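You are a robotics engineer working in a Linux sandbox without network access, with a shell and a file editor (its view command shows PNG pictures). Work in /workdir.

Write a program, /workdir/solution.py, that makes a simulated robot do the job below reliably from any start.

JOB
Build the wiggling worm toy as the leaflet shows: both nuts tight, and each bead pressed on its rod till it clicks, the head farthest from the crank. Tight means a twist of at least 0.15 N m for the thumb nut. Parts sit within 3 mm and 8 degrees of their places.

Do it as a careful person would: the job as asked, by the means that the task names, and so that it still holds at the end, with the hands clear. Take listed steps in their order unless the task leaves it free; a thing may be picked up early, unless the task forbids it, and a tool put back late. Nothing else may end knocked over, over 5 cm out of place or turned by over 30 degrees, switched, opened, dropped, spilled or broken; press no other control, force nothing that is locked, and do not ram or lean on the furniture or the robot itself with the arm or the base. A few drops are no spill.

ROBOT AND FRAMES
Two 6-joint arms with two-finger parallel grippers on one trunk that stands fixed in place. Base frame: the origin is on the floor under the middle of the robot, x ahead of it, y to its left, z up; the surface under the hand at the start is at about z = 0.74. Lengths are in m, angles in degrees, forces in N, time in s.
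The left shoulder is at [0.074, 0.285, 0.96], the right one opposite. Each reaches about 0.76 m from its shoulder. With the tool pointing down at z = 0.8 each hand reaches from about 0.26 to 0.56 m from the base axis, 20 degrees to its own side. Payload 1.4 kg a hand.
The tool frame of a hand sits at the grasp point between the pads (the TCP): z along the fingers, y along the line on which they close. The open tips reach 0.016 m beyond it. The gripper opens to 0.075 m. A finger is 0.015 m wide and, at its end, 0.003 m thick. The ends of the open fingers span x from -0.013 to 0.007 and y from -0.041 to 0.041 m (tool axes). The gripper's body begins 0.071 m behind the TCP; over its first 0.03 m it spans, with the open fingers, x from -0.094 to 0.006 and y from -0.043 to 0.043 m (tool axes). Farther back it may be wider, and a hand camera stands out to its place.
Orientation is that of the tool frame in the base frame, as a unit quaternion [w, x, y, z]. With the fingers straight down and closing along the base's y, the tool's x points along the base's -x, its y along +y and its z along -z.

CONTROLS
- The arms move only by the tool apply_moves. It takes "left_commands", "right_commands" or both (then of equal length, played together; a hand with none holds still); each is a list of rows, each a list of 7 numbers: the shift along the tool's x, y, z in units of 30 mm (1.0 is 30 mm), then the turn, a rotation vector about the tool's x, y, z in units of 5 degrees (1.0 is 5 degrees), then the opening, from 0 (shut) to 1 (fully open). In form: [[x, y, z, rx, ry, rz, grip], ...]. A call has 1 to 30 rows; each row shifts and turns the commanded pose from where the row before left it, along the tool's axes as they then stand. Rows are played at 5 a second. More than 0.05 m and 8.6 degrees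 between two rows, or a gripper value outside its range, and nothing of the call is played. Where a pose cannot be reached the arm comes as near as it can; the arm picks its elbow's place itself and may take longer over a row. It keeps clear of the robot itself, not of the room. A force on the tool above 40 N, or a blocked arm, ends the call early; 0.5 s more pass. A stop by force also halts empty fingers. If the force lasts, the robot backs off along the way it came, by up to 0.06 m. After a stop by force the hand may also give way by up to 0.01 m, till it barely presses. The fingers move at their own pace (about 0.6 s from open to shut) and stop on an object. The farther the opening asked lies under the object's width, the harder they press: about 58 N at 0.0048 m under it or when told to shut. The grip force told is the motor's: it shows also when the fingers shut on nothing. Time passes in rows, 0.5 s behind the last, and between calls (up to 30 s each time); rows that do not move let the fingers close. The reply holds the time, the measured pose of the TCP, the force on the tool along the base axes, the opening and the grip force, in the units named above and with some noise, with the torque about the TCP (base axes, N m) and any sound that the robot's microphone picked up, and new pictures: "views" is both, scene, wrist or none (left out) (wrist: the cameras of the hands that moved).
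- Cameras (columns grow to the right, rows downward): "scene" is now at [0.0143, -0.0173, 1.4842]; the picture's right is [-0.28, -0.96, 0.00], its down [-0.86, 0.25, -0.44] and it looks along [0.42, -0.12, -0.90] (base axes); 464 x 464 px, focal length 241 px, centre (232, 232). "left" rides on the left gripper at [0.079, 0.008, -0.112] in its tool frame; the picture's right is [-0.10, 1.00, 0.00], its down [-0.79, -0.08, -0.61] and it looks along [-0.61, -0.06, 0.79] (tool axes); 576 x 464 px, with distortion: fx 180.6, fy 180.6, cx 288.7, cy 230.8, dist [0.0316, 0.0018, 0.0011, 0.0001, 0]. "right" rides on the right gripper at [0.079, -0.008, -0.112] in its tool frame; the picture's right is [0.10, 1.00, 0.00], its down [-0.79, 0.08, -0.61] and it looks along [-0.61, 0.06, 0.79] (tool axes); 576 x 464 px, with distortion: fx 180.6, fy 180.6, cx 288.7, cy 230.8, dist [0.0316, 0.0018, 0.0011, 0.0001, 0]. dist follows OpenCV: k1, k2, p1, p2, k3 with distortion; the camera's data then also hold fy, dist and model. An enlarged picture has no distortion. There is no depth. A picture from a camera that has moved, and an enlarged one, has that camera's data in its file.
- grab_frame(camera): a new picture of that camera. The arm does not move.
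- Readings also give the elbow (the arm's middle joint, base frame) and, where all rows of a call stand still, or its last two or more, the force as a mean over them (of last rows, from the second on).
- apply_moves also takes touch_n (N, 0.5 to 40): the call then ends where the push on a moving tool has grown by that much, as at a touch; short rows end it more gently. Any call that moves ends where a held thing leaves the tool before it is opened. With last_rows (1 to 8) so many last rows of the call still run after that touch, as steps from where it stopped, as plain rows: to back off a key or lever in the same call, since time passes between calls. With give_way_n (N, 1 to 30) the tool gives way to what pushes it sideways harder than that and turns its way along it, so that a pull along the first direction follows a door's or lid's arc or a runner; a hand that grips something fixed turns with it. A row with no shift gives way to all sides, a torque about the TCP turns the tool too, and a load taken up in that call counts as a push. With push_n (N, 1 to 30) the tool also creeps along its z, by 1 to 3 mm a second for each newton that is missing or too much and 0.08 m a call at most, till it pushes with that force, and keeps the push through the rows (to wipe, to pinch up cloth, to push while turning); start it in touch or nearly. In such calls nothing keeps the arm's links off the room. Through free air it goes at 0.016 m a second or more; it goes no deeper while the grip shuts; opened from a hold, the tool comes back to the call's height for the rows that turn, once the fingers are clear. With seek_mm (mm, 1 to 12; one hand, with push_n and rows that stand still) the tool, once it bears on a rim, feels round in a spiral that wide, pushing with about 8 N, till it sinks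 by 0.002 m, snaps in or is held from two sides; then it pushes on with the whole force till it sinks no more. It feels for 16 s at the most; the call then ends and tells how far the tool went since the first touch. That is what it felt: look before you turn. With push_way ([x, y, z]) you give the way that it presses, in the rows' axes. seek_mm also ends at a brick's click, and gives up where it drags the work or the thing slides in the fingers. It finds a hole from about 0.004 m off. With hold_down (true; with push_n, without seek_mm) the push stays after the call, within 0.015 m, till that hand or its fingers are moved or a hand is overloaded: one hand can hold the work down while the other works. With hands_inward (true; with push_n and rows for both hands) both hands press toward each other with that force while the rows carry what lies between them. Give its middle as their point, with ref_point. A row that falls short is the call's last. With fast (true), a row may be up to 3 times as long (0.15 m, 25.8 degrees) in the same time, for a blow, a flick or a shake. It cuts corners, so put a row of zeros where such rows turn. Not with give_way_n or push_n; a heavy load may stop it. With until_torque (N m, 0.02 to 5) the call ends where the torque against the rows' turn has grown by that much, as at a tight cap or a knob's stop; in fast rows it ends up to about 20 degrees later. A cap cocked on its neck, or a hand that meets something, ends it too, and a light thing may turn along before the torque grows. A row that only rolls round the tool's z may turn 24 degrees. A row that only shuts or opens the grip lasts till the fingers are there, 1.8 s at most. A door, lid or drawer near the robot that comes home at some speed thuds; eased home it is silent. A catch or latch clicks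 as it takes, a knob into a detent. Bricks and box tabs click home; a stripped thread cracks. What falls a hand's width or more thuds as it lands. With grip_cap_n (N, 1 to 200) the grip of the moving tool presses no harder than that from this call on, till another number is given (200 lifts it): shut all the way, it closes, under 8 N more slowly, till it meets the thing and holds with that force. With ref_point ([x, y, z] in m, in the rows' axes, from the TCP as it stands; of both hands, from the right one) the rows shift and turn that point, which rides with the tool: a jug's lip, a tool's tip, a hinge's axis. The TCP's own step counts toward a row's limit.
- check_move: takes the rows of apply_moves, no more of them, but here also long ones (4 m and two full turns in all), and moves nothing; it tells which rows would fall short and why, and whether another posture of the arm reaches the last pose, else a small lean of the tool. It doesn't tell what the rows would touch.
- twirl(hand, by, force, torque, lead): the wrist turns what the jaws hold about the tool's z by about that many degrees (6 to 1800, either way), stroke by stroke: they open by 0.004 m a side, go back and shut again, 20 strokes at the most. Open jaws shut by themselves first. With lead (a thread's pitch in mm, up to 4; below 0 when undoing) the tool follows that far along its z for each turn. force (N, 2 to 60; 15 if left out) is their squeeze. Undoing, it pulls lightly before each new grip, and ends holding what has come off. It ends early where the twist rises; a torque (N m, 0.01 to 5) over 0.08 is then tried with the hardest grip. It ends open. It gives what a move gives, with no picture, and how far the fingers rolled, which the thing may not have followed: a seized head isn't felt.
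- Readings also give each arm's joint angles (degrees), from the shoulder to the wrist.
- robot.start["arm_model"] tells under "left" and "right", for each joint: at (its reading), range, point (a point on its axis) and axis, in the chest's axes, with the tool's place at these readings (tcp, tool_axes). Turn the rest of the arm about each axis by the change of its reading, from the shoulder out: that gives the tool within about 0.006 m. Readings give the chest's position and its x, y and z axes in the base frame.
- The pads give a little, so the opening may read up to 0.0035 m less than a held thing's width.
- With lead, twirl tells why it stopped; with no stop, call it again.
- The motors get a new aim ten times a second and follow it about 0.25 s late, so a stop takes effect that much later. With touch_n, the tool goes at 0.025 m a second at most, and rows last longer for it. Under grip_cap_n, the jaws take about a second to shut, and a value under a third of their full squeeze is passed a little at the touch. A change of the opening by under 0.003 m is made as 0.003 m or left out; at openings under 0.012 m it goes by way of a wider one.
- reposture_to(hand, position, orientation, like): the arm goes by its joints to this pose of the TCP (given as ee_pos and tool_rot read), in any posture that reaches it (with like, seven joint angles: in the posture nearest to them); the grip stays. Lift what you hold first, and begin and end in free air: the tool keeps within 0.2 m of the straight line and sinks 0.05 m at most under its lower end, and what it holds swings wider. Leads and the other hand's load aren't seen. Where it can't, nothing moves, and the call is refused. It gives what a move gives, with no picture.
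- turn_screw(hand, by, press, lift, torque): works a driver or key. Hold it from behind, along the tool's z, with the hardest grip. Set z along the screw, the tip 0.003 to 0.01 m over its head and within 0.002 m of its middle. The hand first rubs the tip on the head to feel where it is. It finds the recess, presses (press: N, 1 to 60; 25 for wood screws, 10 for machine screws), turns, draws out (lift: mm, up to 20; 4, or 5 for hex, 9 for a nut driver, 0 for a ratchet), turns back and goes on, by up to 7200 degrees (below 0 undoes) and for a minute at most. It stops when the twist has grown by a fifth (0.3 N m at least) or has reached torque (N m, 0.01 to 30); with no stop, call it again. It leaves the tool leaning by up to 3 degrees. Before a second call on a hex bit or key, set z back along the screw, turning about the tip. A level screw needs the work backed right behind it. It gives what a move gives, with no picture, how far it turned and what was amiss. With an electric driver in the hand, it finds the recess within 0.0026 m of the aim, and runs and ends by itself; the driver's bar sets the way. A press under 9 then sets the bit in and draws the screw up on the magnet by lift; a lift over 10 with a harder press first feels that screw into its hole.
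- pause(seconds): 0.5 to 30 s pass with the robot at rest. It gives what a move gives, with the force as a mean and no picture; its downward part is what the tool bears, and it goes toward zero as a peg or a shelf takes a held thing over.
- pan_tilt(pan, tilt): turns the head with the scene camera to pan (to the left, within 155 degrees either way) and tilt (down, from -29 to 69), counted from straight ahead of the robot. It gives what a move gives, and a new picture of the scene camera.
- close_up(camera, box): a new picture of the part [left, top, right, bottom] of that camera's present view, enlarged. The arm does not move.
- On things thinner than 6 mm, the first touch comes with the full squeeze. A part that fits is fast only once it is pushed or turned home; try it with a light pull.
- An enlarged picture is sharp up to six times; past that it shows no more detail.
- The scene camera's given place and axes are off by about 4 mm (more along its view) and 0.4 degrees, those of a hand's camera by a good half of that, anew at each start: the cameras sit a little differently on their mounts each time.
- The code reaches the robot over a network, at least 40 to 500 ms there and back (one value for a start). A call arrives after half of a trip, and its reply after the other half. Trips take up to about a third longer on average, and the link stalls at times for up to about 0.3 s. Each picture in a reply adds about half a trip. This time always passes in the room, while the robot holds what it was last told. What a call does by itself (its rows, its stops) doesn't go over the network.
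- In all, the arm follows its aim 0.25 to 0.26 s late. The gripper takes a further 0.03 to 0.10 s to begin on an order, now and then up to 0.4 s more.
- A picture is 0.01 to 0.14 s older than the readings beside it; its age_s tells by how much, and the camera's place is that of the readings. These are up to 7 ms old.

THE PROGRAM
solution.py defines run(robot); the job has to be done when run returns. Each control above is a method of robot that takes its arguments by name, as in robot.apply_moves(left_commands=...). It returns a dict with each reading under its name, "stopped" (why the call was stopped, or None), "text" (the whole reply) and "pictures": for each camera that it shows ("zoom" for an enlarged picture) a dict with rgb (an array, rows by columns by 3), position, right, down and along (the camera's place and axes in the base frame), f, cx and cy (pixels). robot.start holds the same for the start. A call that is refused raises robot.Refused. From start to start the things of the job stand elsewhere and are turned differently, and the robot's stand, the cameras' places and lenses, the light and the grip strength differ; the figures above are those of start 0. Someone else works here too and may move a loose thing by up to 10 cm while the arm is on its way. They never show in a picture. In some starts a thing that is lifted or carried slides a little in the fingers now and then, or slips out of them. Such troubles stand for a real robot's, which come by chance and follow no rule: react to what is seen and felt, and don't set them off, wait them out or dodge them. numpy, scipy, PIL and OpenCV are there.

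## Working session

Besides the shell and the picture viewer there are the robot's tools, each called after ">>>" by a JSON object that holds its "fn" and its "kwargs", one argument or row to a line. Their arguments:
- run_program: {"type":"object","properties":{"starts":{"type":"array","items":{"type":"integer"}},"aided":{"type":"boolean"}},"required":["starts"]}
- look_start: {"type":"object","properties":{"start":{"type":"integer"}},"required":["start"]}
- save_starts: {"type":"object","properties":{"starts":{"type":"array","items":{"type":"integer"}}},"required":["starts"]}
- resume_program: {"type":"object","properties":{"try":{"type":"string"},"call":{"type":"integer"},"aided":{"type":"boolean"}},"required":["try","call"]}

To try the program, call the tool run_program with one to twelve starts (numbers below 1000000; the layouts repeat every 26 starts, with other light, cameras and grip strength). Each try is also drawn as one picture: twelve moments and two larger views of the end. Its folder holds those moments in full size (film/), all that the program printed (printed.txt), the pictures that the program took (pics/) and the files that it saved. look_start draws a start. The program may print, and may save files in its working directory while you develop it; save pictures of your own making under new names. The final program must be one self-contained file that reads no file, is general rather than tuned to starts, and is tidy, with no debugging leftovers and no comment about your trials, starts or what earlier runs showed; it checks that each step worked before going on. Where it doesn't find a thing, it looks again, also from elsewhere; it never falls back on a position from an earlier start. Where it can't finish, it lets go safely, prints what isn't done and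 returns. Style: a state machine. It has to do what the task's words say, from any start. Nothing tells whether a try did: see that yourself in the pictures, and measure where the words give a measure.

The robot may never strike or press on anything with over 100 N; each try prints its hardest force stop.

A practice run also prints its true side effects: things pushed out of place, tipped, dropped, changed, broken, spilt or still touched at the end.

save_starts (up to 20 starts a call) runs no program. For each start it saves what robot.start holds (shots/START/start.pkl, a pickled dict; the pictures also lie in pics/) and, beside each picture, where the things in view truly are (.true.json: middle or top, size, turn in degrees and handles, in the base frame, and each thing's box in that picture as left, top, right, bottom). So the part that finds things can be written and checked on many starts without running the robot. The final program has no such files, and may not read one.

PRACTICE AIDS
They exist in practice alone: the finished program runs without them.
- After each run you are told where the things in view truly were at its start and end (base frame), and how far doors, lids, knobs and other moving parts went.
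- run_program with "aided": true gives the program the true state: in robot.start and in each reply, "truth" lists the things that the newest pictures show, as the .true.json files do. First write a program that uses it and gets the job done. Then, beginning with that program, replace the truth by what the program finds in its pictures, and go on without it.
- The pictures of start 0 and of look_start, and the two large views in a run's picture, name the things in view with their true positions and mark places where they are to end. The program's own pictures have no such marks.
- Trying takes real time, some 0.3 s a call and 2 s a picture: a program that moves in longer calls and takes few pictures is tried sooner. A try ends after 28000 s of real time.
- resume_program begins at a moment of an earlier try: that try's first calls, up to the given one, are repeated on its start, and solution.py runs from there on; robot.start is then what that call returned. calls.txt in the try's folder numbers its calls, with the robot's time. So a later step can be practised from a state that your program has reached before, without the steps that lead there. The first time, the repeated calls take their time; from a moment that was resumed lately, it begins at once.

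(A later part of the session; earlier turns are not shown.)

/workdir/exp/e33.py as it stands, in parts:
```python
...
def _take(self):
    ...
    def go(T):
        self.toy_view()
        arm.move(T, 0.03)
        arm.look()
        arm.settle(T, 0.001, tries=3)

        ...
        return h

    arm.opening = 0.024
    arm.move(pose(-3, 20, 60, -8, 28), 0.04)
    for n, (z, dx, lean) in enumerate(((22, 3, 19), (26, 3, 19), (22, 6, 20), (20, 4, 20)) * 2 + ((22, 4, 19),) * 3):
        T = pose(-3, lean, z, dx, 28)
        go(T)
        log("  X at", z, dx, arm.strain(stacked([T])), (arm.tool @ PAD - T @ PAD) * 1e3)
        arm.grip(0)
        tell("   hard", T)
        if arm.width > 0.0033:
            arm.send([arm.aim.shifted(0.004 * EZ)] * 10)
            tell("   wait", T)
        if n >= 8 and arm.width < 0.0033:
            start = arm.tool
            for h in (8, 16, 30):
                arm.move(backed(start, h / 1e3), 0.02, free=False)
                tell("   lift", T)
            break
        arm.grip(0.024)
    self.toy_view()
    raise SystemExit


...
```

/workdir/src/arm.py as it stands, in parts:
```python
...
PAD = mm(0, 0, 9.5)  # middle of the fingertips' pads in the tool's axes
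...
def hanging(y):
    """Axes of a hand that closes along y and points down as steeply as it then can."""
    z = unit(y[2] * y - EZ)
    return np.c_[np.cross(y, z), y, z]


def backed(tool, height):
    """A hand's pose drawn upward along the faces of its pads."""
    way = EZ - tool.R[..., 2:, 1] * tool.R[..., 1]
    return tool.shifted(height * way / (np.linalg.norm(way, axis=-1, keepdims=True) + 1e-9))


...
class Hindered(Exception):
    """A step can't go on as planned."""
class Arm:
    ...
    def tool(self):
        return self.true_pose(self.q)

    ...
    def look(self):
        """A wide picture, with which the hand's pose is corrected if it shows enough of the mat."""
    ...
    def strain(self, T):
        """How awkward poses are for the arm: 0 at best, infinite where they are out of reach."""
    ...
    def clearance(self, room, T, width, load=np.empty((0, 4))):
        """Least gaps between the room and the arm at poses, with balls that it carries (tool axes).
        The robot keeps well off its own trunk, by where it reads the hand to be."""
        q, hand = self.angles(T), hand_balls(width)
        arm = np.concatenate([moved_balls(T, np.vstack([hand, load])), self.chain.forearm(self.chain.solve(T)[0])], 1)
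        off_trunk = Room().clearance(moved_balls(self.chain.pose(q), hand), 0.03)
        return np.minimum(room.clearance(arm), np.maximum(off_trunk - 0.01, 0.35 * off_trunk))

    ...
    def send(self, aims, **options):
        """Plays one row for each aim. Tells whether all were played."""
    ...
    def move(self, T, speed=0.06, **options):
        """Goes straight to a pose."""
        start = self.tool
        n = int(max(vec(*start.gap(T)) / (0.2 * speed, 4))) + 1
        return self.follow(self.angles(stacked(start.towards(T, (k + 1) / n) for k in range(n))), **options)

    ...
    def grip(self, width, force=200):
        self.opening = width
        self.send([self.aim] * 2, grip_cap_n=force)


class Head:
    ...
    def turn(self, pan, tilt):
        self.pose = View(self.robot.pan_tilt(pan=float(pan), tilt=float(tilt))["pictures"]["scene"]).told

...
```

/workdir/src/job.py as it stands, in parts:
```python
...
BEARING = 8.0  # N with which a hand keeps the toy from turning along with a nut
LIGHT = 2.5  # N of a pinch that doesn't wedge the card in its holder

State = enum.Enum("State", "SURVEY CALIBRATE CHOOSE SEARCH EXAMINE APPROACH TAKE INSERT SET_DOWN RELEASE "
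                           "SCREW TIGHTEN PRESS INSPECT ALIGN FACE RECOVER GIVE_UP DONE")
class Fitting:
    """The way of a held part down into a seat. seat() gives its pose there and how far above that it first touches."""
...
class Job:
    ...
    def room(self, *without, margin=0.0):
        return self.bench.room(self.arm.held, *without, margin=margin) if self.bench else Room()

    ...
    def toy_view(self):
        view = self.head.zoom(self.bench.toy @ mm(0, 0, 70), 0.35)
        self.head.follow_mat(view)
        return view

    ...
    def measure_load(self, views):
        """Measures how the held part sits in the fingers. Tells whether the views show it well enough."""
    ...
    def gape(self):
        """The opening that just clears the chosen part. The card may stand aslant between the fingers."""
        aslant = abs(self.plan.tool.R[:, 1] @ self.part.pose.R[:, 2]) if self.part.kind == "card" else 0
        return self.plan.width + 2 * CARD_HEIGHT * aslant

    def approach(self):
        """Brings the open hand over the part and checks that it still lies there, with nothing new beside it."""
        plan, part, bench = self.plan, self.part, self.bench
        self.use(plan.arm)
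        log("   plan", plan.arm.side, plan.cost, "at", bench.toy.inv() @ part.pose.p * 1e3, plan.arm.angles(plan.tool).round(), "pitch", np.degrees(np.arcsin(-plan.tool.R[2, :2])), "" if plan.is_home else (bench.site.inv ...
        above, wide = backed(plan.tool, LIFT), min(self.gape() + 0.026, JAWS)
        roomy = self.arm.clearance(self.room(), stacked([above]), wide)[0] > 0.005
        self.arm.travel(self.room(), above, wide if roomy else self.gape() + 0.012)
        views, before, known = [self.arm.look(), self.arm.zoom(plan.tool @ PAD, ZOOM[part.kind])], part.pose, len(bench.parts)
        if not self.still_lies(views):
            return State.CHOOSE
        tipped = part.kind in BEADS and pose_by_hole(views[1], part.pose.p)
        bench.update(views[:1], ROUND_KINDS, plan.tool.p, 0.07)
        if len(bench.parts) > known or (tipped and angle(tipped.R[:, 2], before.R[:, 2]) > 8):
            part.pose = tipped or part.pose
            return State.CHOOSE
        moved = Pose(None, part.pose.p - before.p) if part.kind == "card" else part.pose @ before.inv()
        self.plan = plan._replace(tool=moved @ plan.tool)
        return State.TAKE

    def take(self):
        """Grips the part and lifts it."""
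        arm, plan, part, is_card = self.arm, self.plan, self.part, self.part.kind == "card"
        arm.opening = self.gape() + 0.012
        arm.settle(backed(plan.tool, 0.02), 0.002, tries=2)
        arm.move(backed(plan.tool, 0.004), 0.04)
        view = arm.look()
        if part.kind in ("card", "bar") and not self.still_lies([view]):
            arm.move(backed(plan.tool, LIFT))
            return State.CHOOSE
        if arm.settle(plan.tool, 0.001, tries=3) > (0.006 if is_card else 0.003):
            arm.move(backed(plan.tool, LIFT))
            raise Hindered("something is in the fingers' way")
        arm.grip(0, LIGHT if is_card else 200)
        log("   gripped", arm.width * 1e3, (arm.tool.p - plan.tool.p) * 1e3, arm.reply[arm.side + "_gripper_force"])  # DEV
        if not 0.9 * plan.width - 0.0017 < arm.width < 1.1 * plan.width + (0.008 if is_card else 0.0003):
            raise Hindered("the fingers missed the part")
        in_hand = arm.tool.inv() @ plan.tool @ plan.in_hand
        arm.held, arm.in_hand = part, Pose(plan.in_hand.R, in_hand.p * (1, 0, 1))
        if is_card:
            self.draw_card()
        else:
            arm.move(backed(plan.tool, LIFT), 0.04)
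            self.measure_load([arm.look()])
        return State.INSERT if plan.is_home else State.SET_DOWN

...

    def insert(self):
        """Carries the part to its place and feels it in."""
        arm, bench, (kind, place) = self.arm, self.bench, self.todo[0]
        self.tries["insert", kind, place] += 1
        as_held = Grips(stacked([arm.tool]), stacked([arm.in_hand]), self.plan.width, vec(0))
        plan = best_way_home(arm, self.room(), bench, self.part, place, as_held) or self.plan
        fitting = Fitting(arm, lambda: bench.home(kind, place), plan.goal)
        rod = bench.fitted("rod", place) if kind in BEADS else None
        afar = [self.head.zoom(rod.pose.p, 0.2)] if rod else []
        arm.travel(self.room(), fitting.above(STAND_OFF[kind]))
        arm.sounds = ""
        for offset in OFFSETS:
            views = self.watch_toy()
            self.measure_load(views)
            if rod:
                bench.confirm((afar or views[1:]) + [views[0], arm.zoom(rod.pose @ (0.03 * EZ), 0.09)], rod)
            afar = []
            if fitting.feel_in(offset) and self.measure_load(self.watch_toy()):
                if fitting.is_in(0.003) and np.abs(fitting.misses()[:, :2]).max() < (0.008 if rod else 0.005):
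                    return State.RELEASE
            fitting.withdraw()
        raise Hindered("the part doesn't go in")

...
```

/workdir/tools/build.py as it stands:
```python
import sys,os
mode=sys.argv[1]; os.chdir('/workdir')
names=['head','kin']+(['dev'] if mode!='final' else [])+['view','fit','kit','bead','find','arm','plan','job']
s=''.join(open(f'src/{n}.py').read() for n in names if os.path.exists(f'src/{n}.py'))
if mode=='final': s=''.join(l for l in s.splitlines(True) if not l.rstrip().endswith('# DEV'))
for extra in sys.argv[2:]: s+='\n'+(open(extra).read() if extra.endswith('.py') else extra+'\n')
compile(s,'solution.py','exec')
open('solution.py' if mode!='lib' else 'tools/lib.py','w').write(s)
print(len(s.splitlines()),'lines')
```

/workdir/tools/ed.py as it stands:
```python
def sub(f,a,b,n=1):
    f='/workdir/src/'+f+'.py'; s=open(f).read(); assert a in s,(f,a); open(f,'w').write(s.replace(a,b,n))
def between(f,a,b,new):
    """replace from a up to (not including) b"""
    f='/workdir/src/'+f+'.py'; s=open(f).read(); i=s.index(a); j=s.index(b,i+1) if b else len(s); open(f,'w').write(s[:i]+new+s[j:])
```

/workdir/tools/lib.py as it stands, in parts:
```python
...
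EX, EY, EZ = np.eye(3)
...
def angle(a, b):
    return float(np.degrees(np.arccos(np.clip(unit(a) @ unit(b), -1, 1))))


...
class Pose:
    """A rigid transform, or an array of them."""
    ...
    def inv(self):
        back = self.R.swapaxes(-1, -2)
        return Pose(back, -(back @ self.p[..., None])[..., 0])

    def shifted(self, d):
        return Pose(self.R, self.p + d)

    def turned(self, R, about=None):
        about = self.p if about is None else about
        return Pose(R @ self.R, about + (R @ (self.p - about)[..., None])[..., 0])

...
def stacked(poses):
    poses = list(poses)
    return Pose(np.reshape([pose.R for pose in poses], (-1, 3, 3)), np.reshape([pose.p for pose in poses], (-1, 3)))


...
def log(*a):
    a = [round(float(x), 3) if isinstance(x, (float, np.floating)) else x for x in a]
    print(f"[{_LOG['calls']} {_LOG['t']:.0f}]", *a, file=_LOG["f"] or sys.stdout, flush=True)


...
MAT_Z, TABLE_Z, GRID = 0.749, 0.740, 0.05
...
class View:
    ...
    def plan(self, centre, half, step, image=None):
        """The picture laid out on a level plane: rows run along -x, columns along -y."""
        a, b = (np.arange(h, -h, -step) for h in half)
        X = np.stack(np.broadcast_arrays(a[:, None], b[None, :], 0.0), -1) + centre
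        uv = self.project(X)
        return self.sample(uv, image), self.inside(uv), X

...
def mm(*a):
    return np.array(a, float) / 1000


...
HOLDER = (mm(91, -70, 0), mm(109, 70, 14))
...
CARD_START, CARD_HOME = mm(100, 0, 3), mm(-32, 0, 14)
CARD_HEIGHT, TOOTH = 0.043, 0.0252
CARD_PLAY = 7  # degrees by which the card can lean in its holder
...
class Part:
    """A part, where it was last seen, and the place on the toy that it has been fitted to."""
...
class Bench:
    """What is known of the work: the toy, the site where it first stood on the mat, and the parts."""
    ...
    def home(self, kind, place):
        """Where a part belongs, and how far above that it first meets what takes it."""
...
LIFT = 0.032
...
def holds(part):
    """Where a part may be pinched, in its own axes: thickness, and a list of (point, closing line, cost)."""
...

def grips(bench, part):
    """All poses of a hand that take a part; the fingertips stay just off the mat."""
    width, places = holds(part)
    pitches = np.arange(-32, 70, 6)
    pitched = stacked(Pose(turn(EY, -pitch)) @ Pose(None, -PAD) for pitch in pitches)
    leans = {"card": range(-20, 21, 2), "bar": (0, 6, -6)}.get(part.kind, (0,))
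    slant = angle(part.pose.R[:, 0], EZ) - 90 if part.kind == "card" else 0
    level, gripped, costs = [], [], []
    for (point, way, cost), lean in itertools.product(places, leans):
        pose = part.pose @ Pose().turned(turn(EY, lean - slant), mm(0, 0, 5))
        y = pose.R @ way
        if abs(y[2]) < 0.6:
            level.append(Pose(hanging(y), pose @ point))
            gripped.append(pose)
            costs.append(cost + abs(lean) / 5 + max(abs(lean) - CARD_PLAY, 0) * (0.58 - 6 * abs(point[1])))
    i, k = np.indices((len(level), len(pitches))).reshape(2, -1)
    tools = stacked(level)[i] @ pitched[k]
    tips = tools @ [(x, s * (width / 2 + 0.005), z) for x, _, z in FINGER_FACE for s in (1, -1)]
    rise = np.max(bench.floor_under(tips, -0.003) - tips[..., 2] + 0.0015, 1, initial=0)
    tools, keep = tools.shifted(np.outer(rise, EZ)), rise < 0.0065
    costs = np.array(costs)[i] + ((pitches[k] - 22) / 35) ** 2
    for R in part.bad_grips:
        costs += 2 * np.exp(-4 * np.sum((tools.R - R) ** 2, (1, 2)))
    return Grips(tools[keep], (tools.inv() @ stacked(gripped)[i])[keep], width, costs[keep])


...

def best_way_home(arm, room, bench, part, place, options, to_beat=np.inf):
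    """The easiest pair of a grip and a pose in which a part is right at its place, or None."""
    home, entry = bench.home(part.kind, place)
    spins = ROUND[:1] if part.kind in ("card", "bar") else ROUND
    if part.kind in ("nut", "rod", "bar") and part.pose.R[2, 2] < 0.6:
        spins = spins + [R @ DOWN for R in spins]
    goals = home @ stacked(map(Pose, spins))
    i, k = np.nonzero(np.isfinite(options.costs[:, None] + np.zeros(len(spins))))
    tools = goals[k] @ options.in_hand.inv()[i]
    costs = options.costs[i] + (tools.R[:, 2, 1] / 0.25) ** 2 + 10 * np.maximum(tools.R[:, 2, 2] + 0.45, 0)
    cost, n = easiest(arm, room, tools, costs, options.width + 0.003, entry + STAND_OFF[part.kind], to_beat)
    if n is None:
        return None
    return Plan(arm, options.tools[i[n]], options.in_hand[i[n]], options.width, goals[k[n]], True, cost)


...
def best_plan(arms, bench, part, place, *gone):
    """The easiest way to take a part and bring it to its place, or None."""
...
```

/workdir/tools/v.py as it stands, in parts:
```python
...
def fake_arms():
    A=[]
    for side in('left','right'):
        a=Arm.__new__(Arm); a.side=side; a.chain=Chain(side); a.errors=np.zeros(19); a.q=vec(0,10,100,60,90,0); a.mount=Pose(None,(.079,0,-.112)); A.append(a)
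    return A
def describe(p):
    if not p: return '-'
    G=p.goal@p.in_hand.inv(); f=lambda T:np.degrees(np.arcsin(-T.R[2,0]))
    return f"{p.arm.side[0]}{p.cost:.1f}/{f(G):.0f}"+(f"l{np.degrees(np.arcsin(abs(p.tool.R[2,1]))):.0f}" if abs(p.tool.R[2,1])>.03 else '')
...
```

```bash
cd /workdir/tools && cat > e1.py <<'EOF'
from ed import *
between('plan','def grips(bench, part):','    i, k = np.indices((len(level)','''def leaned(part, point, lean):
    """The pose that a part takes between pads that lean, the point at which they then hold it, and the cost.
    Leaned beyond its play the card has to ride up in its holder, and is pinched low and near its end for that."""
    beyond, slant = max(abs(lean) - CARD_PLAY, 0), angle(part.pose.R[:, 0], EZ) - 90 if part.kind == "card" else 0
    pose = Pose().turned(turn(EY, lean - slant), mm(0, 0, 5)).shifted(beyond * mm(-0.55 * np.sign(lean), 0, 0.55))
    cost = (abs(lean) - 0.6 * beyond) / 5 + min(beyond, 5) * (1.2 - 12 * abs(point[1]))
    return part.pose @ pose, point - beyond * mm(0, 0, 0.9), cost


def grips(bench, part):
    """All poses of a hand that take a part; the fingertips stay just off the mat."""
    width, places = holds(part)
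    pitches = np.arange(-32, 70, 6)
    pitched = stacked(Pose(turn(EY, -pitch)) @ Pose(None, -PAD) for pitch in pitches)
    leans = {"card": range(-22, 23, 2), "bar": (0, 6, -6)}.get(part.kind, (0,))
    level, gripped, costs = [], [], []
    for (upright, way, cost), lean in itertools.product(places, leans):
        pose, point, lean_cost = leaned(part, upright, lean)
        y = pose.R @ way
        if abs(y[2]) < 0.6:
            level.append(Pose(hanging(y), pose @ point))
            gripped.append(pose)
            costs.append(cost + lean_cost)
''')
sub('job','LIGHT = 2.5  # N of a pinch that doesn\'t wedge the card in its holder\n','')
between('job','        aslant = abs(self.plan.tool.R','    def approach','''        ends = self.plan.tool.inv() @ self.part.pose @ np.outer([HOLDER[1][2], CARD_HEIGHT], EZ)
        return self.plan.width + 2 * np.abs(ends[:, 1]).max() * (self.part.kind == "card")

''')
between('job','        arm.grip(0, LIGHT if is_card else 200)','    def insert(self)','''        arm.grip(0)
        for rise in mm(4, 2, 2, 0):
            if is_card and arm.width > 1.1 * plan.width:
                log("   binds", arm.width * 1e3, (arm.tool.p - plan.tool.p) * 1e3)  # DEV
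                arm.send([arm.aim.shifted(rise * EZ)] * 10)  # helps a card that binds to ride up
        log("   gripped", arm.width * 1e3, (arm.tool.p - plan.tool.p) * 1e3, arm.reply[arm.side + "_gripper_force"])  # DEV
        if not 0.9 * plan.width - 0.0017 < arm.width < 1.1 * plan.width + 0.0003:
            raise Hindered("the fingers don't hold the part as they should")
        in_hand = arm.tool.inv() @ plan.tool @ plan.in_hand
        arm.held, arm.in_hand = part, Pose(plan.in_hand.R, in_hand.p * (1, 0, 1))
        arm.move(backed(arm.tool if is_card else plan.tool, LIFT), 0.025 if is_card else 0.04)
        self.measure_load([arm.look()] + [self.toy_view() for _ in range(is_card)])
        return State.INSERT if plan.is_home else State.SET_DOWN

''')
EOF
python3 e1.py && python3 build.py lib && cat > t.py <<'EOF'
from v import *
A=fake_arms(); lib.log=lambda *a:0
for c in [(.46,-.063),(.51,.037),(.51,-.113),(.56,-.063),(.56,-.013),(.56,-.113),(.61,-.113),(.61,-.063),(.61,.037),(.61,.087),(.66,-.063),(.66,-.013)]:
    b=Bench(Pose(None,(c[0]-.1,c[1],MAT_Z))); p=Part('card',b.site@Pose(None,CARD_START)); b.parts.append(p)
    pl=best_plan(A,b,p,0)
    print(c,describe(pl),'pitch',round(np.degrees(np.arcsin(-pl.tool.R[2,0]))),'pad',(p.pose.inv()@pl.tool@PAD*1e3).round(1),(pl.in_hand.inv()@PAD*1e3).round(1),pl.arm.strain(stacked([pl.tool,backed(pl.tool,LIFT)])).round(2))
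EOF
python3 t.py
```

```text
2541 lines
(0.46, -0.063) r1.8/16 pitch 16 pad [ 0. -0. 26.] [ 0.  0. 26.] [0.38 0.39]
(0.51, 0.037) l1.9/22 pitch 22 pad [ 0. -0. 26.] [ 0. -0. 26.] [0.5  0.53]
(0.51, -0.113) r2.0/16 pitch 16 pad [ 0. -0. 26.] [ 0. -0. 26.] [0.48 0.51]
(0.56, -0.063) r2.9/28 pitch 28 pad [  0.  -25.2  26. ] [  0.  -25.2  26. ] [0.82 0.98]
(0.56, -0.013) r3.2/34 pitch 34 pad [  0.  -25.2  26. ] [  0.  -25.2  26. ] [0.96 1.3 ]
(0.56, -0.113) r2.5/22 pitch 22 pad [ 0. -0. 26.] [ 0.  0. 26.] [0.82 1.06]
(0.61, -0.113) r4.8/34l6 pitch 34 pad [ -2.2 -25.2  25.9] [  0.  -25.2  26. ] [1.2 1.3]
(0.61, -0.063) r5.5/34l6 pitch 34 pad [ -2.2 -50.4  25.9] [  0.  -50.4  26. ] [1.45 1.71]
(0.61, 0.037) l5.7/28l8 pitch 28 pad [-2.2 75.6 25.5] [ 0.  75.6 25.1] [1.1  1.14]
(0.61, 0.087) l5.1/34l6 pitch 34 pad [-2.2 25.2 25.9] [ 0.  25.2 26. ] [1.48 1.76]Traceback (most recent call last):
  File "/workdir/tools/t.py", line 6, in <module>
    print(c,describe(pl),'pitch',round(np.degrees(np.arcsin(-pl.tool.R[2,0]))),'pad',(p.pose.inv()@pl.tool@PAD*1e3).round(1),(pl.in_hand.inv()@PAD*1e3).round(1),pl.arm.strain(stacked([pl.tool,backed(pl.tool,LIFT)])).round(2))
                                                             ^^^^^^^
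AttributeError: 'NoneType' object has no attribute 'tool'
```

```bash
cd /workdir/tools && cat > t2.py <<'EOF'
from v import *
A=fake_arms(); lib.log=lambda *a:0
for c in [(.66,-.063),(.66,-.013)]:
    b=Bench(Pose(None,(c[0]-.1,c[1],MAT_Z))); p=Part('card',b.site@Pose(None,CARD_START)); b.parts.append(p)
    G=grips(b,p); a=A[1]; room=b.room(p)
    s=a.strain(G.tools)+a.strain(backed(G.tools,LIFT)); idx=np.nonzero(np.isfinite(s))[0]
    print(c,len(idx))
    for i in idx[np.argsort(s[idx]/2+G.costs[idx])][:10]:
        T=G.tools[[i]]; H=b.home('card',0)[0]@G.in_hand[[i]].inv()
        print(np.degrees(np.arcsin(-T.R[0,2,:2])).round(),(p.pose.inv()@G.tools[i]@PAD*1e3).round(1),(s[i]/2).round(2),G.costs[i].round(1),[round(a.clearance(room,backed(T,h),.015)[0]*1e3,1) for h in(0,.003,.016,.032)],a.strain(H).round(1),[round(a.clearance(room,backed(H,h),.006)[0]*1e3,1) for h in(0,.003,.016,.032)])
EOF
python3 t2.py
```

```text
(0.66, -0.063) 92
[20. 22.] [  5.4 -75.6  20.2] 0.82 5.3 [1.2, 4.0, 15.3, 20.0] [0.6] [-2.6, 0.1, 2.8, 5.8]
[26. 22.] [  5.4 -75.6  20.2] 0.8 5.3 [1.7, 4.5, 14.8, 20.0] [0.6] [-3.8, -1.3, 2.8, 5.8]
[26. 20.] [  4.  -75.6  20.9] 0.98 5.1 [2.6, 5.4, 15.7, 20.0] [0.6] [-2.4, 0.3, 2.8, 5.8]
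[32. 20.] [  4.  -75.6  20.9] 0.97 5.2 [3.2, 5.8, 15.3, 20.0] [0.7] [-3.8, -1.4, 2.8, 5.8]
[31. 22.] [  5.4 -75.6  20.2] 0.85 5.4 [2.2, 5.0, 14.3, 20.0] [0.7] [-4.8, -2.9, 2.6, 5.8]
[21. 20.] [  4.  -75.6  20.9] 1.27 5.1 [2.2, 5.0, 16.2, 20.0] [0.6] [-1.0, 0.5, 2.8, 5.8]
[15. 22.] [  5.4 -75.6  20.2] 1.08 5.3 [0.9, 3.6, 15.6, 20.0] [0.5] [-1.6, 0.5, 2.8, 5.8]
[37. 20.] [  4.  -75.6  20.9] 1.04 5.4 [3.7, 5.2, 15.0, 20.0] [0.8] [-7.7, -6.3, 2.3, 5.8]
[32. 18.] [  2.6 -75.6  21.6] 1.38 5.1 [4.1, 6.3, 16.3, 20.0] [0.7] [-2.4, 0.3, 2.8, 6.0]
[37. 22.] [  5.4 -75.6  20.2] 0.94 5.5 [2.8, 4.8, 13.0, 18.5] [0.8] [-8.4, -7.2, 1.2, 5.6]
(0.66, -0.013) 36
[31. 22.] [  5.4 -75.6  20.2] 0.94 5.4 [2.2, 5.0, 14.3, 20.0] [0.6] [-4.8, -2.9, 2.6, 5.8]
[37. 22.] [  5.4 -75.6  20.2] 0.94 5.5 [2.8, 4.8, 13.0, 18.5] [0.7] [-8.4, -7.2, 1.2, 5.6]
[26. 22.] [  5.4 -75.6  20.2] 1.19 5.3 [1.7, 4.5, 14.8, 20.0] [0.6] [-3.8, -1.3, 2.8, 5.8]
[37. 20.] [  4.  -75.6  20.9] 1.18 5.4 [3.7, 5.2, 15.0, 20.0] [0.7] [-7.7, -6.3, 2.3, 5.8]
[43. 20.] [  4.  -75.6  20.9] 1.18 5.6 [3.6, 4.6, 13.2, 19.0] [0.8] [-16.2, -15.3, -7.3, 5.8]
[42. 22.] [  5.4 -75.6  20.2] 1.02 5.7 [3.3, 4.1, 11.0, 16.3] [0.8] [-16.4, -16.0, -8.1, 5.3]
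[32. 20.] [  4.  -75.6  20.9] 1.56 5.2 [3.2, 5.8, 15.3, 20.0] [0.6] [-3.8, -1.4, 2.8, 5.8]
[48. 20.] [  4.  -75.6  20.9] 1.28 5.8 [2.9, 4.0, 12.1, 17.2] [1.] [-19.0, -19.0, -13.3, -0.0]
[47. 22.] [  5.4 -75.6  20.2] 1.14 6.0 [2.9, 3.5, 10.7, 14.2] [1.] [-19.0, -19.0, -14.7, -1.8]
[43. 18.] [  2.6 -75.6  21.6] 1.9 5.4 [3.8, 5.1, 15.7, 20.0] [0.8] [-15.8, -14.5, -5.9, 5.9]
```

```bash
cd /workdir && sed -n 1,135p src/find.py; sed -n 10,40p src/kit.py
```

```text
# ---------------------------------------------------------------- finding things
ROUGH = mm(6, 4, 3, 2, 1.2, 0.7, 0.5)
FINE = mm(2.5, 1.5, 0.8, 0.4)
WIDE = np.r_[ROUGH[:3], FINE]


def blobs(mask, least):
    """Middles (pixels) of a mask's patches of at least so many pixels."""
    _, _, stats, middles = cv2.connectedComponentsWithStats(mask.astype(np.uint8))
    return middles[1:][stats[1:, cv2.CC_STAT_AREA] >= least]


def mat_region(view):
    """Mask of all that lies within the mat's outline."""
    mask = grow(shrink(view.mat_mask(), 1), 5).astype(np.uint8)
    contours = cv2.findContours(mask, cv2.RETR_EXTERNAL, cv2.CHAIN_APPROX_SIMPLE)[0]
    region = np.zeros_like(mask)
    if contours:
        cv2.fillConvexPoly(region, cv2.convexHull(max(contours, key=cv2.contourArea)), 1)
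    return region > 0


def rough_toy(view):
    """The toy's pose from its row of orange cams and its red crank, or None."""
    region = mat_region(view)
    cams = view.on_level(blobs(shrink(COLOURS["cam"](view) & (view.val > 0.35) & region, 1), 20), MAT_Z + 0.046)
    if len(cams) < 8:
        return None
    near = [np.sort(np.linalg.norm(cams - c, axis=1))[1] < 0.04 for c in cams]
    cams = cams[near, :2]
    if len(cams) < 7:
        return None
    middle = vec(*cams.mean(0), MAT_Z)
    along = np.r_[np.linalg.svd(cams - cams.mean(0))[2][0], 0]
    red = view.on_level(blobs(COLOURS["nut"](view) & region, 15), MAT_Z + 0.062)
    if not len(red):
        return None
    along *= min((1, -1), key=lambda s: np.linalg.norm((red - middle + 0.18 * s * along)[:, :2], axis=1).min())
    return Pose(np.c_[np.cross(along, EZ), along, EZ], middle)


def find_mat(views, near):
    """A crossing of the mat's grid close to a point, with the grid's direction."""
    points, ways = [], []
    for view in views:
        uv, n, _ = grid_points(view)
        points.append(view.on_level(uv, MAT_Z))
        ways.append(view.on_level(uv + n[:, ::-1] * (1, -1), MAT_Z) - points[-1])
    points, ways = np.vstack(points) - near, np.vstack(ways)
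    yaw = np.degrees(np.angle(np.exp(4j * np.arctan2(ways[:, 1], ways[:, 0])).sum())) / 4

    def waves(a):
        return np.exp(2j * np.pi * (points @ turn(EZ, a))[:, :2] / GRID).sum(0)

    yaw = max(yaw + np.arange(-3, 3, 0.05), key=lambda a: np.abs(waves(a)).sum())
    return Pose(turn(EZ, yaw), near) @ Pose(None, np.r_[np.angle(waves(yaw)) * GRID / (2 * np.pi), 0])


class Bench:
    """What is known of the work: the toy, the site where it first stood on the mat, and the parts."""

    def __init__(self, site):
        self.site, self.toy, self.phase, self.parts = site, site, 0.0, []
        self.empty_spots = []  # where a part seemed to be, but a close look showed none

    @property
    def shaft(self):
        return self.toy @ Pose(turn(EY, self.phase), SHAFT_Z * EZ)

    def room(self, *without, margin=0.0):
        boxes = [(self.toy, *box) for box in TOY_BOXES + STUDS] + [(self.shaft, *box) for box in CRANK]
        boxes += [(self.site, *box) for box in (RACK, HOLDER, MAT, TABLE)] + [(self.site @ LEAFLET[0], *LEAFLET[1:])]
        return Room(boxes, [part for part in self.parts if part not in without], margin)

    def fitted(self, kind, place):
        return next((part for part in self.parts if (part.kind, part.place) == (kind, place)), None)

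    def loose(self, kind):
        return [part for part in self.parts if part.kind == kind and part.place is None]

    def missing(self):
        """The kinds of which fewer parts are known than the toy needs."""
        return list(collections.Counter(kind for kind, _ in STEPS) - collections.Counter(part.kind for part in self.parts))

    def is_ready(self, part):
        """Whether a loose part can go straight to its place. A bead has to stand on its flat, on level ground."""
        level = self.floor_under(part.pose.p, 0.003) == self.floor_under(part.pose.p, -0.008)
        return part.kind not in BEADS or (level and part.pose.R[2, 2] > 0.99 and not part.maybe_tipped)

    def home(self, kind, place):
        """Where a part belongs, and how far above that it first meets what takes it."""
        if kind in BEADS:
            top = self.fitted("rod", place).pose @ (ROD_HALF * EZ)
            return Pose(self.toy.R, top - BEAD_SEAT * EZ), BEAD_FLAT + BEAD_SEAT
        if kind == "rod":
            x, y, z = cam_middles(self.phase)[place]
            z += np.sqrt(CAM_R ** 2 - max(abs(x) - 0.003, 0) ** 2)
            point, entry = vec(0, y, z + ROD_HALF), BAR_TOP - z
        elif kind == "nut":
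            point, entry = vec(0, STUD_Y[place], BAR_TOP + NUT_HALF), STUD_TOP - BAR_TOP
        elif kind == "bar":
            point, entry = (BAR_TOP - BAR_HALF[2]) * EZ, STUD_TOP - POSTS[0][1][2]
        else:
            point, entry = CARD_HOME, SLOTS[0][1][2] - CARD_HOME[2]
        return self.toy @ Pose(None, point), entry

    def is_home(self, part, proud=0.0):
        """Whether a fitted part is at its place, or stands at most so far proud of it. A bead sways with its rod."""
        off = self.home(part.kind, part.place)[0].inv() @ part.pose
        log("   placed", part.kind, part.place, off.p * 1e3, angle(off.R[:, 2], EZ))  # DEV
        aside = 0.008 if part.kind in BEADS else 0.0035
        return norm(off.p[:2]) < aside and -0.0035 < off.p[2] < proud + 0.0035 and angle(off.R[:, 2], EZ) < 8

    def floor_under(self, point, inset=0.0):
        """Height of the mat or the table under a point."""
        p = (self.site.inv() @ point)[..., :2]
        return np.where(np.all((p > MAT[0][:2] + inset) & (p < MAT[1][:2] - inset), -1), MAT_Z, TABLE_Z)

    def screens(self, parts, toy=None, boxes=TOY_BOXES):
        """The large things that can hide something: pairs of a pose and boxes."""
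        return [(toy or self.toy, boxes), (self.shaft, CRANK), (self.site, [RACK, HOLDER, MAT]),
                (self.site @ LEAFLET[0], [LEAFLET[1:]]), (Pose(), TRUNK[:1]),
                *((part.pose, [SCREENS[part.kind]]) for part in parts if part.kind in SCREENS)]

    def hidden_share(self, point, eyes, own=None):
        """What share of a small patch round a point is hidden from each of many eyes."""
        screens = [(pose.inv(), pose.inv() @ eyes, boxes) for pose, boxes in self.screens(set(self.parts) - {own})]
        return np.mean([np.any([behind(places, back @ corner, boxes) for back, places, boxes in screens], 0)
                        for corner in ring(point + 0.004 * EZ, EZ, 0.013, 4)[:, :3]], 0)

    def in_sight(self, view, points, own=None, boxes=TOY_BOXES):
        """Which points neither the kit nor the robot hide in a view. They may belong to a part of their own."""
        others = [part for part in self.parts
def mirrored(lo, hi):
    return [(lo, hi), (vec(lo[0], -hi[1], lo[2]), vec(hi[0], -lo[1], hi[2]))]


BASE = (mm(-45, -162, 0), mm(40, 162, 14))
POSTS = mirrored(mm(-24, 134, 14), mm(24, 158, 73.8))
SLOTS = mirrored(mm(-39, 110, 14), mm(-25, 133, 35.7))
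ROD_Y = list(mm(*range(105, -106, -30)))
SHAFT_Z, CAM_R, CAM_HALF, CAM_THROW = 0.044, 0.016, 0.007, 0.006
CAMSHAFT = [(mm(-20, -112, 32), mm(20, 112, 54)), (mm(-12, -112, 24), mm(12, 112, 64))]
CRANK = [(mm(-7, -171, -8), mm(7, -158, 25)), (mm(-6, -191, 12), mm(6, -171, 24))]  # from the shaft's middle
RACK = (mm(-107, 203, 0), mm(77, 283, 22))
RACK_HOLES = [mm(x, y, 0) for x in (-90, -40, 10, 60) for y in (219, 267)]
HOLDER = (mm(91, -70, 0), mm(109, 70, 14))
MAT = (mm(-195.4, -332.4, -30), mm(290, 307.6, 0))
TABLE = (mm(-225, -620, -60), mm(450, 600, -9))
LEAFLET = (Pose(turn(EY, 30), mm(129, -12.4, 0)), mm(0, -211, -30), mm(50, 211, 310))
TRUNK = [(mm(-150, -440, 813), mm(167, 440, 852))] + mirrored(mm(0, 245, 850), mm(115, 355, 1000))  # base frame
STUDS = mirrored(mm(-3, 143, 74), mm(3, 149, 107))
STUD_Y, STUD_TOP = (0.146, -0.146), 0.107
BAR_HALF = mm(16, 160, 9)
BAR_TOP = 0.092
CARD_START, CARD_HOME = mm(100, 0, 3), mm(-32, 0, 14)
CARD_HEIGHT, TOOTH = 0.043, 0.0252
CARD_PLAY = 7  # degrees by which the card can lean in its holder
NUT_R, NUT_HALF, LEAD = 0.013, 0.0065, 0.001
ROD_R, ROD_HALF = 0.004, 0.0425
BEAD_R, BEAD_FLAT, BEAD_SEAT = 0.014, 0.0125, 0.004
BEAD_RESTS = (0, 80, 116)  # tilts at which a bead lies still
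BEADS = ("grey", "blue", "head")
ROUND_KINDS = ("nut",) + BEADS
```

```bash
cd /workdir/tools && cat > e1.py <<'EOF'
from ed import *
sub('plan','def best_way_home(arm','''def last_bit(kind, in_hand):
    """How far short of its seat a part is let go. A card that is held low slides the rest of the way down its slots."""
    return np.clip(0.025 - (in_hand.inv() @ PAD)[..., 2], 0, 0.011) * (kind == "card")


def best_way_home(arm''')
sub('plan','''    tools = goals[k] @ options.in_hand.inv()[i]
''','''    tools = (goals[k] @ options.in_hand.inv()[i]).shifted(np.outer(last_bit(part.kind, options.in_hand)[i], EZ))
''')
sub('find','''    def home(self, kind, place):
        """Where a part belongs, and how far above that it first meets what takes it."""''','''    def home(self, kind, place, short=0.0):
        """Where a part belongs, or so far short of that, and how much higher it first meets what takes it."""''')
sub('find','''        return self.toy @ Pose(None, point), entry
''','''        return self.toy @ Pose(None, point + short * EZ), entry - short
''')
sub('job','Fitting(arm, lambda: bench.home(kind, place), plan.goal)','Fitting(arm, lambda: bench.home(kind, place, last_bit(kind, arm.in_hand)), plan.goal)')
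EOF
python3 e1.py && python3 build.py lib && python3 t.py | tail -5
```

```text
2546 lines
(0.61, -0.063) r5.5/34l6 pitch 34 pad [ -2.2 -50.4  25.9] [  0.  -50.4  26. ] [1.45 1.71]
(0.61, 0.037) l5.7/28l8 pitch 28 pad [-2.2 75.6 25.5] [ 0.  75.6 25.1] [1.1  1.14]
(0.61, 0.087) l5.1/34l6 pitch 34 pad [-2.2 25.2 25.9] [ 0.  25.2 26. ] [1.48 1.76]
(0.66, -0.063) r8.2/28l20 pitch 26 pad [  4.  -75.6  20.9] [  0.  -75.6  14.3] [1.11 0.85]
(0.66, -0.013) r9.0/28l22 pitch 26 pad [  5.4 -75.6  20.2] [ -0.  -75.6  12.5] [1.53 0.85]
```

```bash
cd /workdir/tools && python3 - <<'EOF'
from ed import *
sub('plan','np.clip(0.025 - (in_hand.inv() @ PAD)[..., 2], 0, 0.011)','np.clip(0.025 - (in_hand.inv() @ PAD)[..., 2], 0, 0.0125)')
EOF
python3 build.py lib && python3 t.py | tail -2; cd ..; python3 tools/build.py dev && rm -rf src_034 && cp -r src src_034; tail -5 solution.py; cat src/dev.py | sed -n 1,124p
```

```text
2546 lines
(0.66, -0.063) r8.2/28l20 pitch 26 pad [  4.  -75.6  20.9] [  0.  -75.6  14.3] [1.11 0.85]
(0.66, -0.013) r8.7/28l22 pitch 26 pad [  5.4 -75.6  20.2] [ -0.  -75.6  12.5] [1.53 0.85]
2546 lines

def run(robot):
    if dev_run(robot):  # DEV
        return  # DEV
    Job(robot).run()


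import os, pickle, sys, time
np.set_printoptions(precision=2, suppress=True, linewidth=200, legacy="1.25")
_LOG = {"f": None, "n": 0, "calls": 0, "t": 0.0, "truth": None}


def log(*a):
    a = [round(float(x), 3) if isinstance(x, (float, np.floating)) else x for x in a]
    print(f"[{_LOG['calls']} {_LOG['t']:.0f}]", *a, file=_LOG["f"] or sys.stdout, flush=True)


class Spy:
    def __init__(self, robot):
        self._r = robot
        _LOG["f"] = open("log.txt", "w")
        _LOG["truth"] = robot.start.get("truth")
        os.makedirs("dbg", exist_ok=True)

    def __getattr__(self, name):
        f = getattr(self._r, name)
        if name in ("start", "Refused"):
            return f

        def call(**kw):
            r = f(**kw)
            _LOG["calls"] += 1
            _LOG["t"] = r.get("t", _LOG["t"])
            if r.get("truth"):
                _LOG["truth"] = r["truth"]
                for t in r["truth"]:
                    if t["name"] == "thumb nut" and 0.84 < t["centre"][2] < 0.856:
                        nuts = _LOG.setdefault("nuts", [])
                        n = next((n for n in nuts if norm(n[0] - t["centre"]) < 0.05), None)
                        if n is None:
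                            nuts.append([np.array(t["centre"]), t["yaw"], 0.0])
                        else:
                            n[1], n[2] = t["yaw"], n[2] + wrap(n[1] - t["yaw"])
            known = ("t:", "stops so far", "left_", "right_", "chest", "head pan", "left joints", "right joints")
            extra = [l for l in r["text"].splitlines() if not l.startswith(known)]
            if extra and name not in ("close_up", "pan_tilt", "grab_frame"):
                log("   TEXT", " | ".join(extra)[:400])
            return r
        return call


def dbg(tag, views, fit=None, pts=None, **extra):
    """Saves views (with poses) for offline work."""
    views = views if isinstance(views, (list, tuple)) else [views]
    if _LOG["f"] is None:
        return
    out = []
    for v in views:
        marks = None
        if fit is not None and getattr(fit, "count", 0):
            k = 0
            for w, rows, found in fit.marks:
                if w is v:
                    marks = (found, fit.good[k:k + len(rows)])
                k += len(rows)
        out.append(dict(jpg=cv2.imencode(".jpg", v.rgb[..., ::-1], [cv2.IMWRITE_JPEG_QUALITY, 96, cv2.IMWRITE_JPEG_SAMPLING_FACTOR, cv2.IMWRITE_JPEG_SAMPLING_FACTOR_444])[1], f=v.f, c=v.c, R=v.pose.R, p=v.pose.p,
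                        blocked=np.packbits(v.blocked > 0.5), marks=marks, pts=pts))
    extra = {k: (v.R, v.p) if isinstance(v, Pose) else v for k, v in extra.items()}
    pickle.dump((out, extra), open(f"dbg/{_LOG['calls']:04d}_{tag}.pkl", "wb"))


def truth_near(p):
    T = _LOG["truth"]
    if not T:
        return None
    t = min(T, key=lambda t: norm(np.array(t["centre"]) - p))
    return t["name"], (np.array(t["centre"]) - p) * 1e3, {k: v for k, v in t.items() if k in ("yaw", "tilt", "turn")}


def truth_now(arm, p):
    if not _LOG["truth"]:
        return None
    return truth_near(p)[2], next((n[2] for n in _LOG.get("nuts", []) if norm(n[0] - p) < 0.05), None)


RESUME, ONLY, STOP_AT = None, None, None


def _module():
    import types
    m = types.ModuleType(__name__)
    m.__dict__.update(globals())
    sys.modules[__name__] = m


def dev_hook(job, state):
    if state is State.CHOOSE:
        _module()

        class P(pickle.Pickler):
            def persistent_id(self, o):
                return "robot" if isinstance(o, Spy) else "refused" if o is job.troubles[2] else "big" if isinstance(o, np.ndarray) and o.size > 1e5 else None
        os.makedirs("ck", exist_ok=True)
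        P(open(f"ck/{_LOG['calls']}.pkl", "wb")).dump(job)
        if job.todo and job.todo[0] == STOP_AT:
            state = State.GIVE_UP
    if os.path.exists("/workdir/STOP") or os.path.exists("STOP"):
        raise SystemExit
    log(state.name, job.todo[:1] if state is State.CHOOSE else "")
    return state


def dev_run(robot):
    robot = Spy(robot)
    if RESUME:
        _module()

        class U(pickle.Unpickler):
            def persistent_load(self, i):
                return robot if i == "robot" else robot.Refused if i == "refused" else None
        _LOG["calls"] = RESUME[1]
        job = U(open(f"/workdir/runs/{RESUME[0]}/ck/{RESUME[1]}.pkl", "rb")).load()
    else:
        job = Job(robot)
    if ONLY:
        job.todo = [s for s in job.todo if ONLY(*s)]
    job.run(State.CHOOSE if RESUME else State.SURVEY)
    log("END", job.todo, "cpu", time.process_time())
    return True
```

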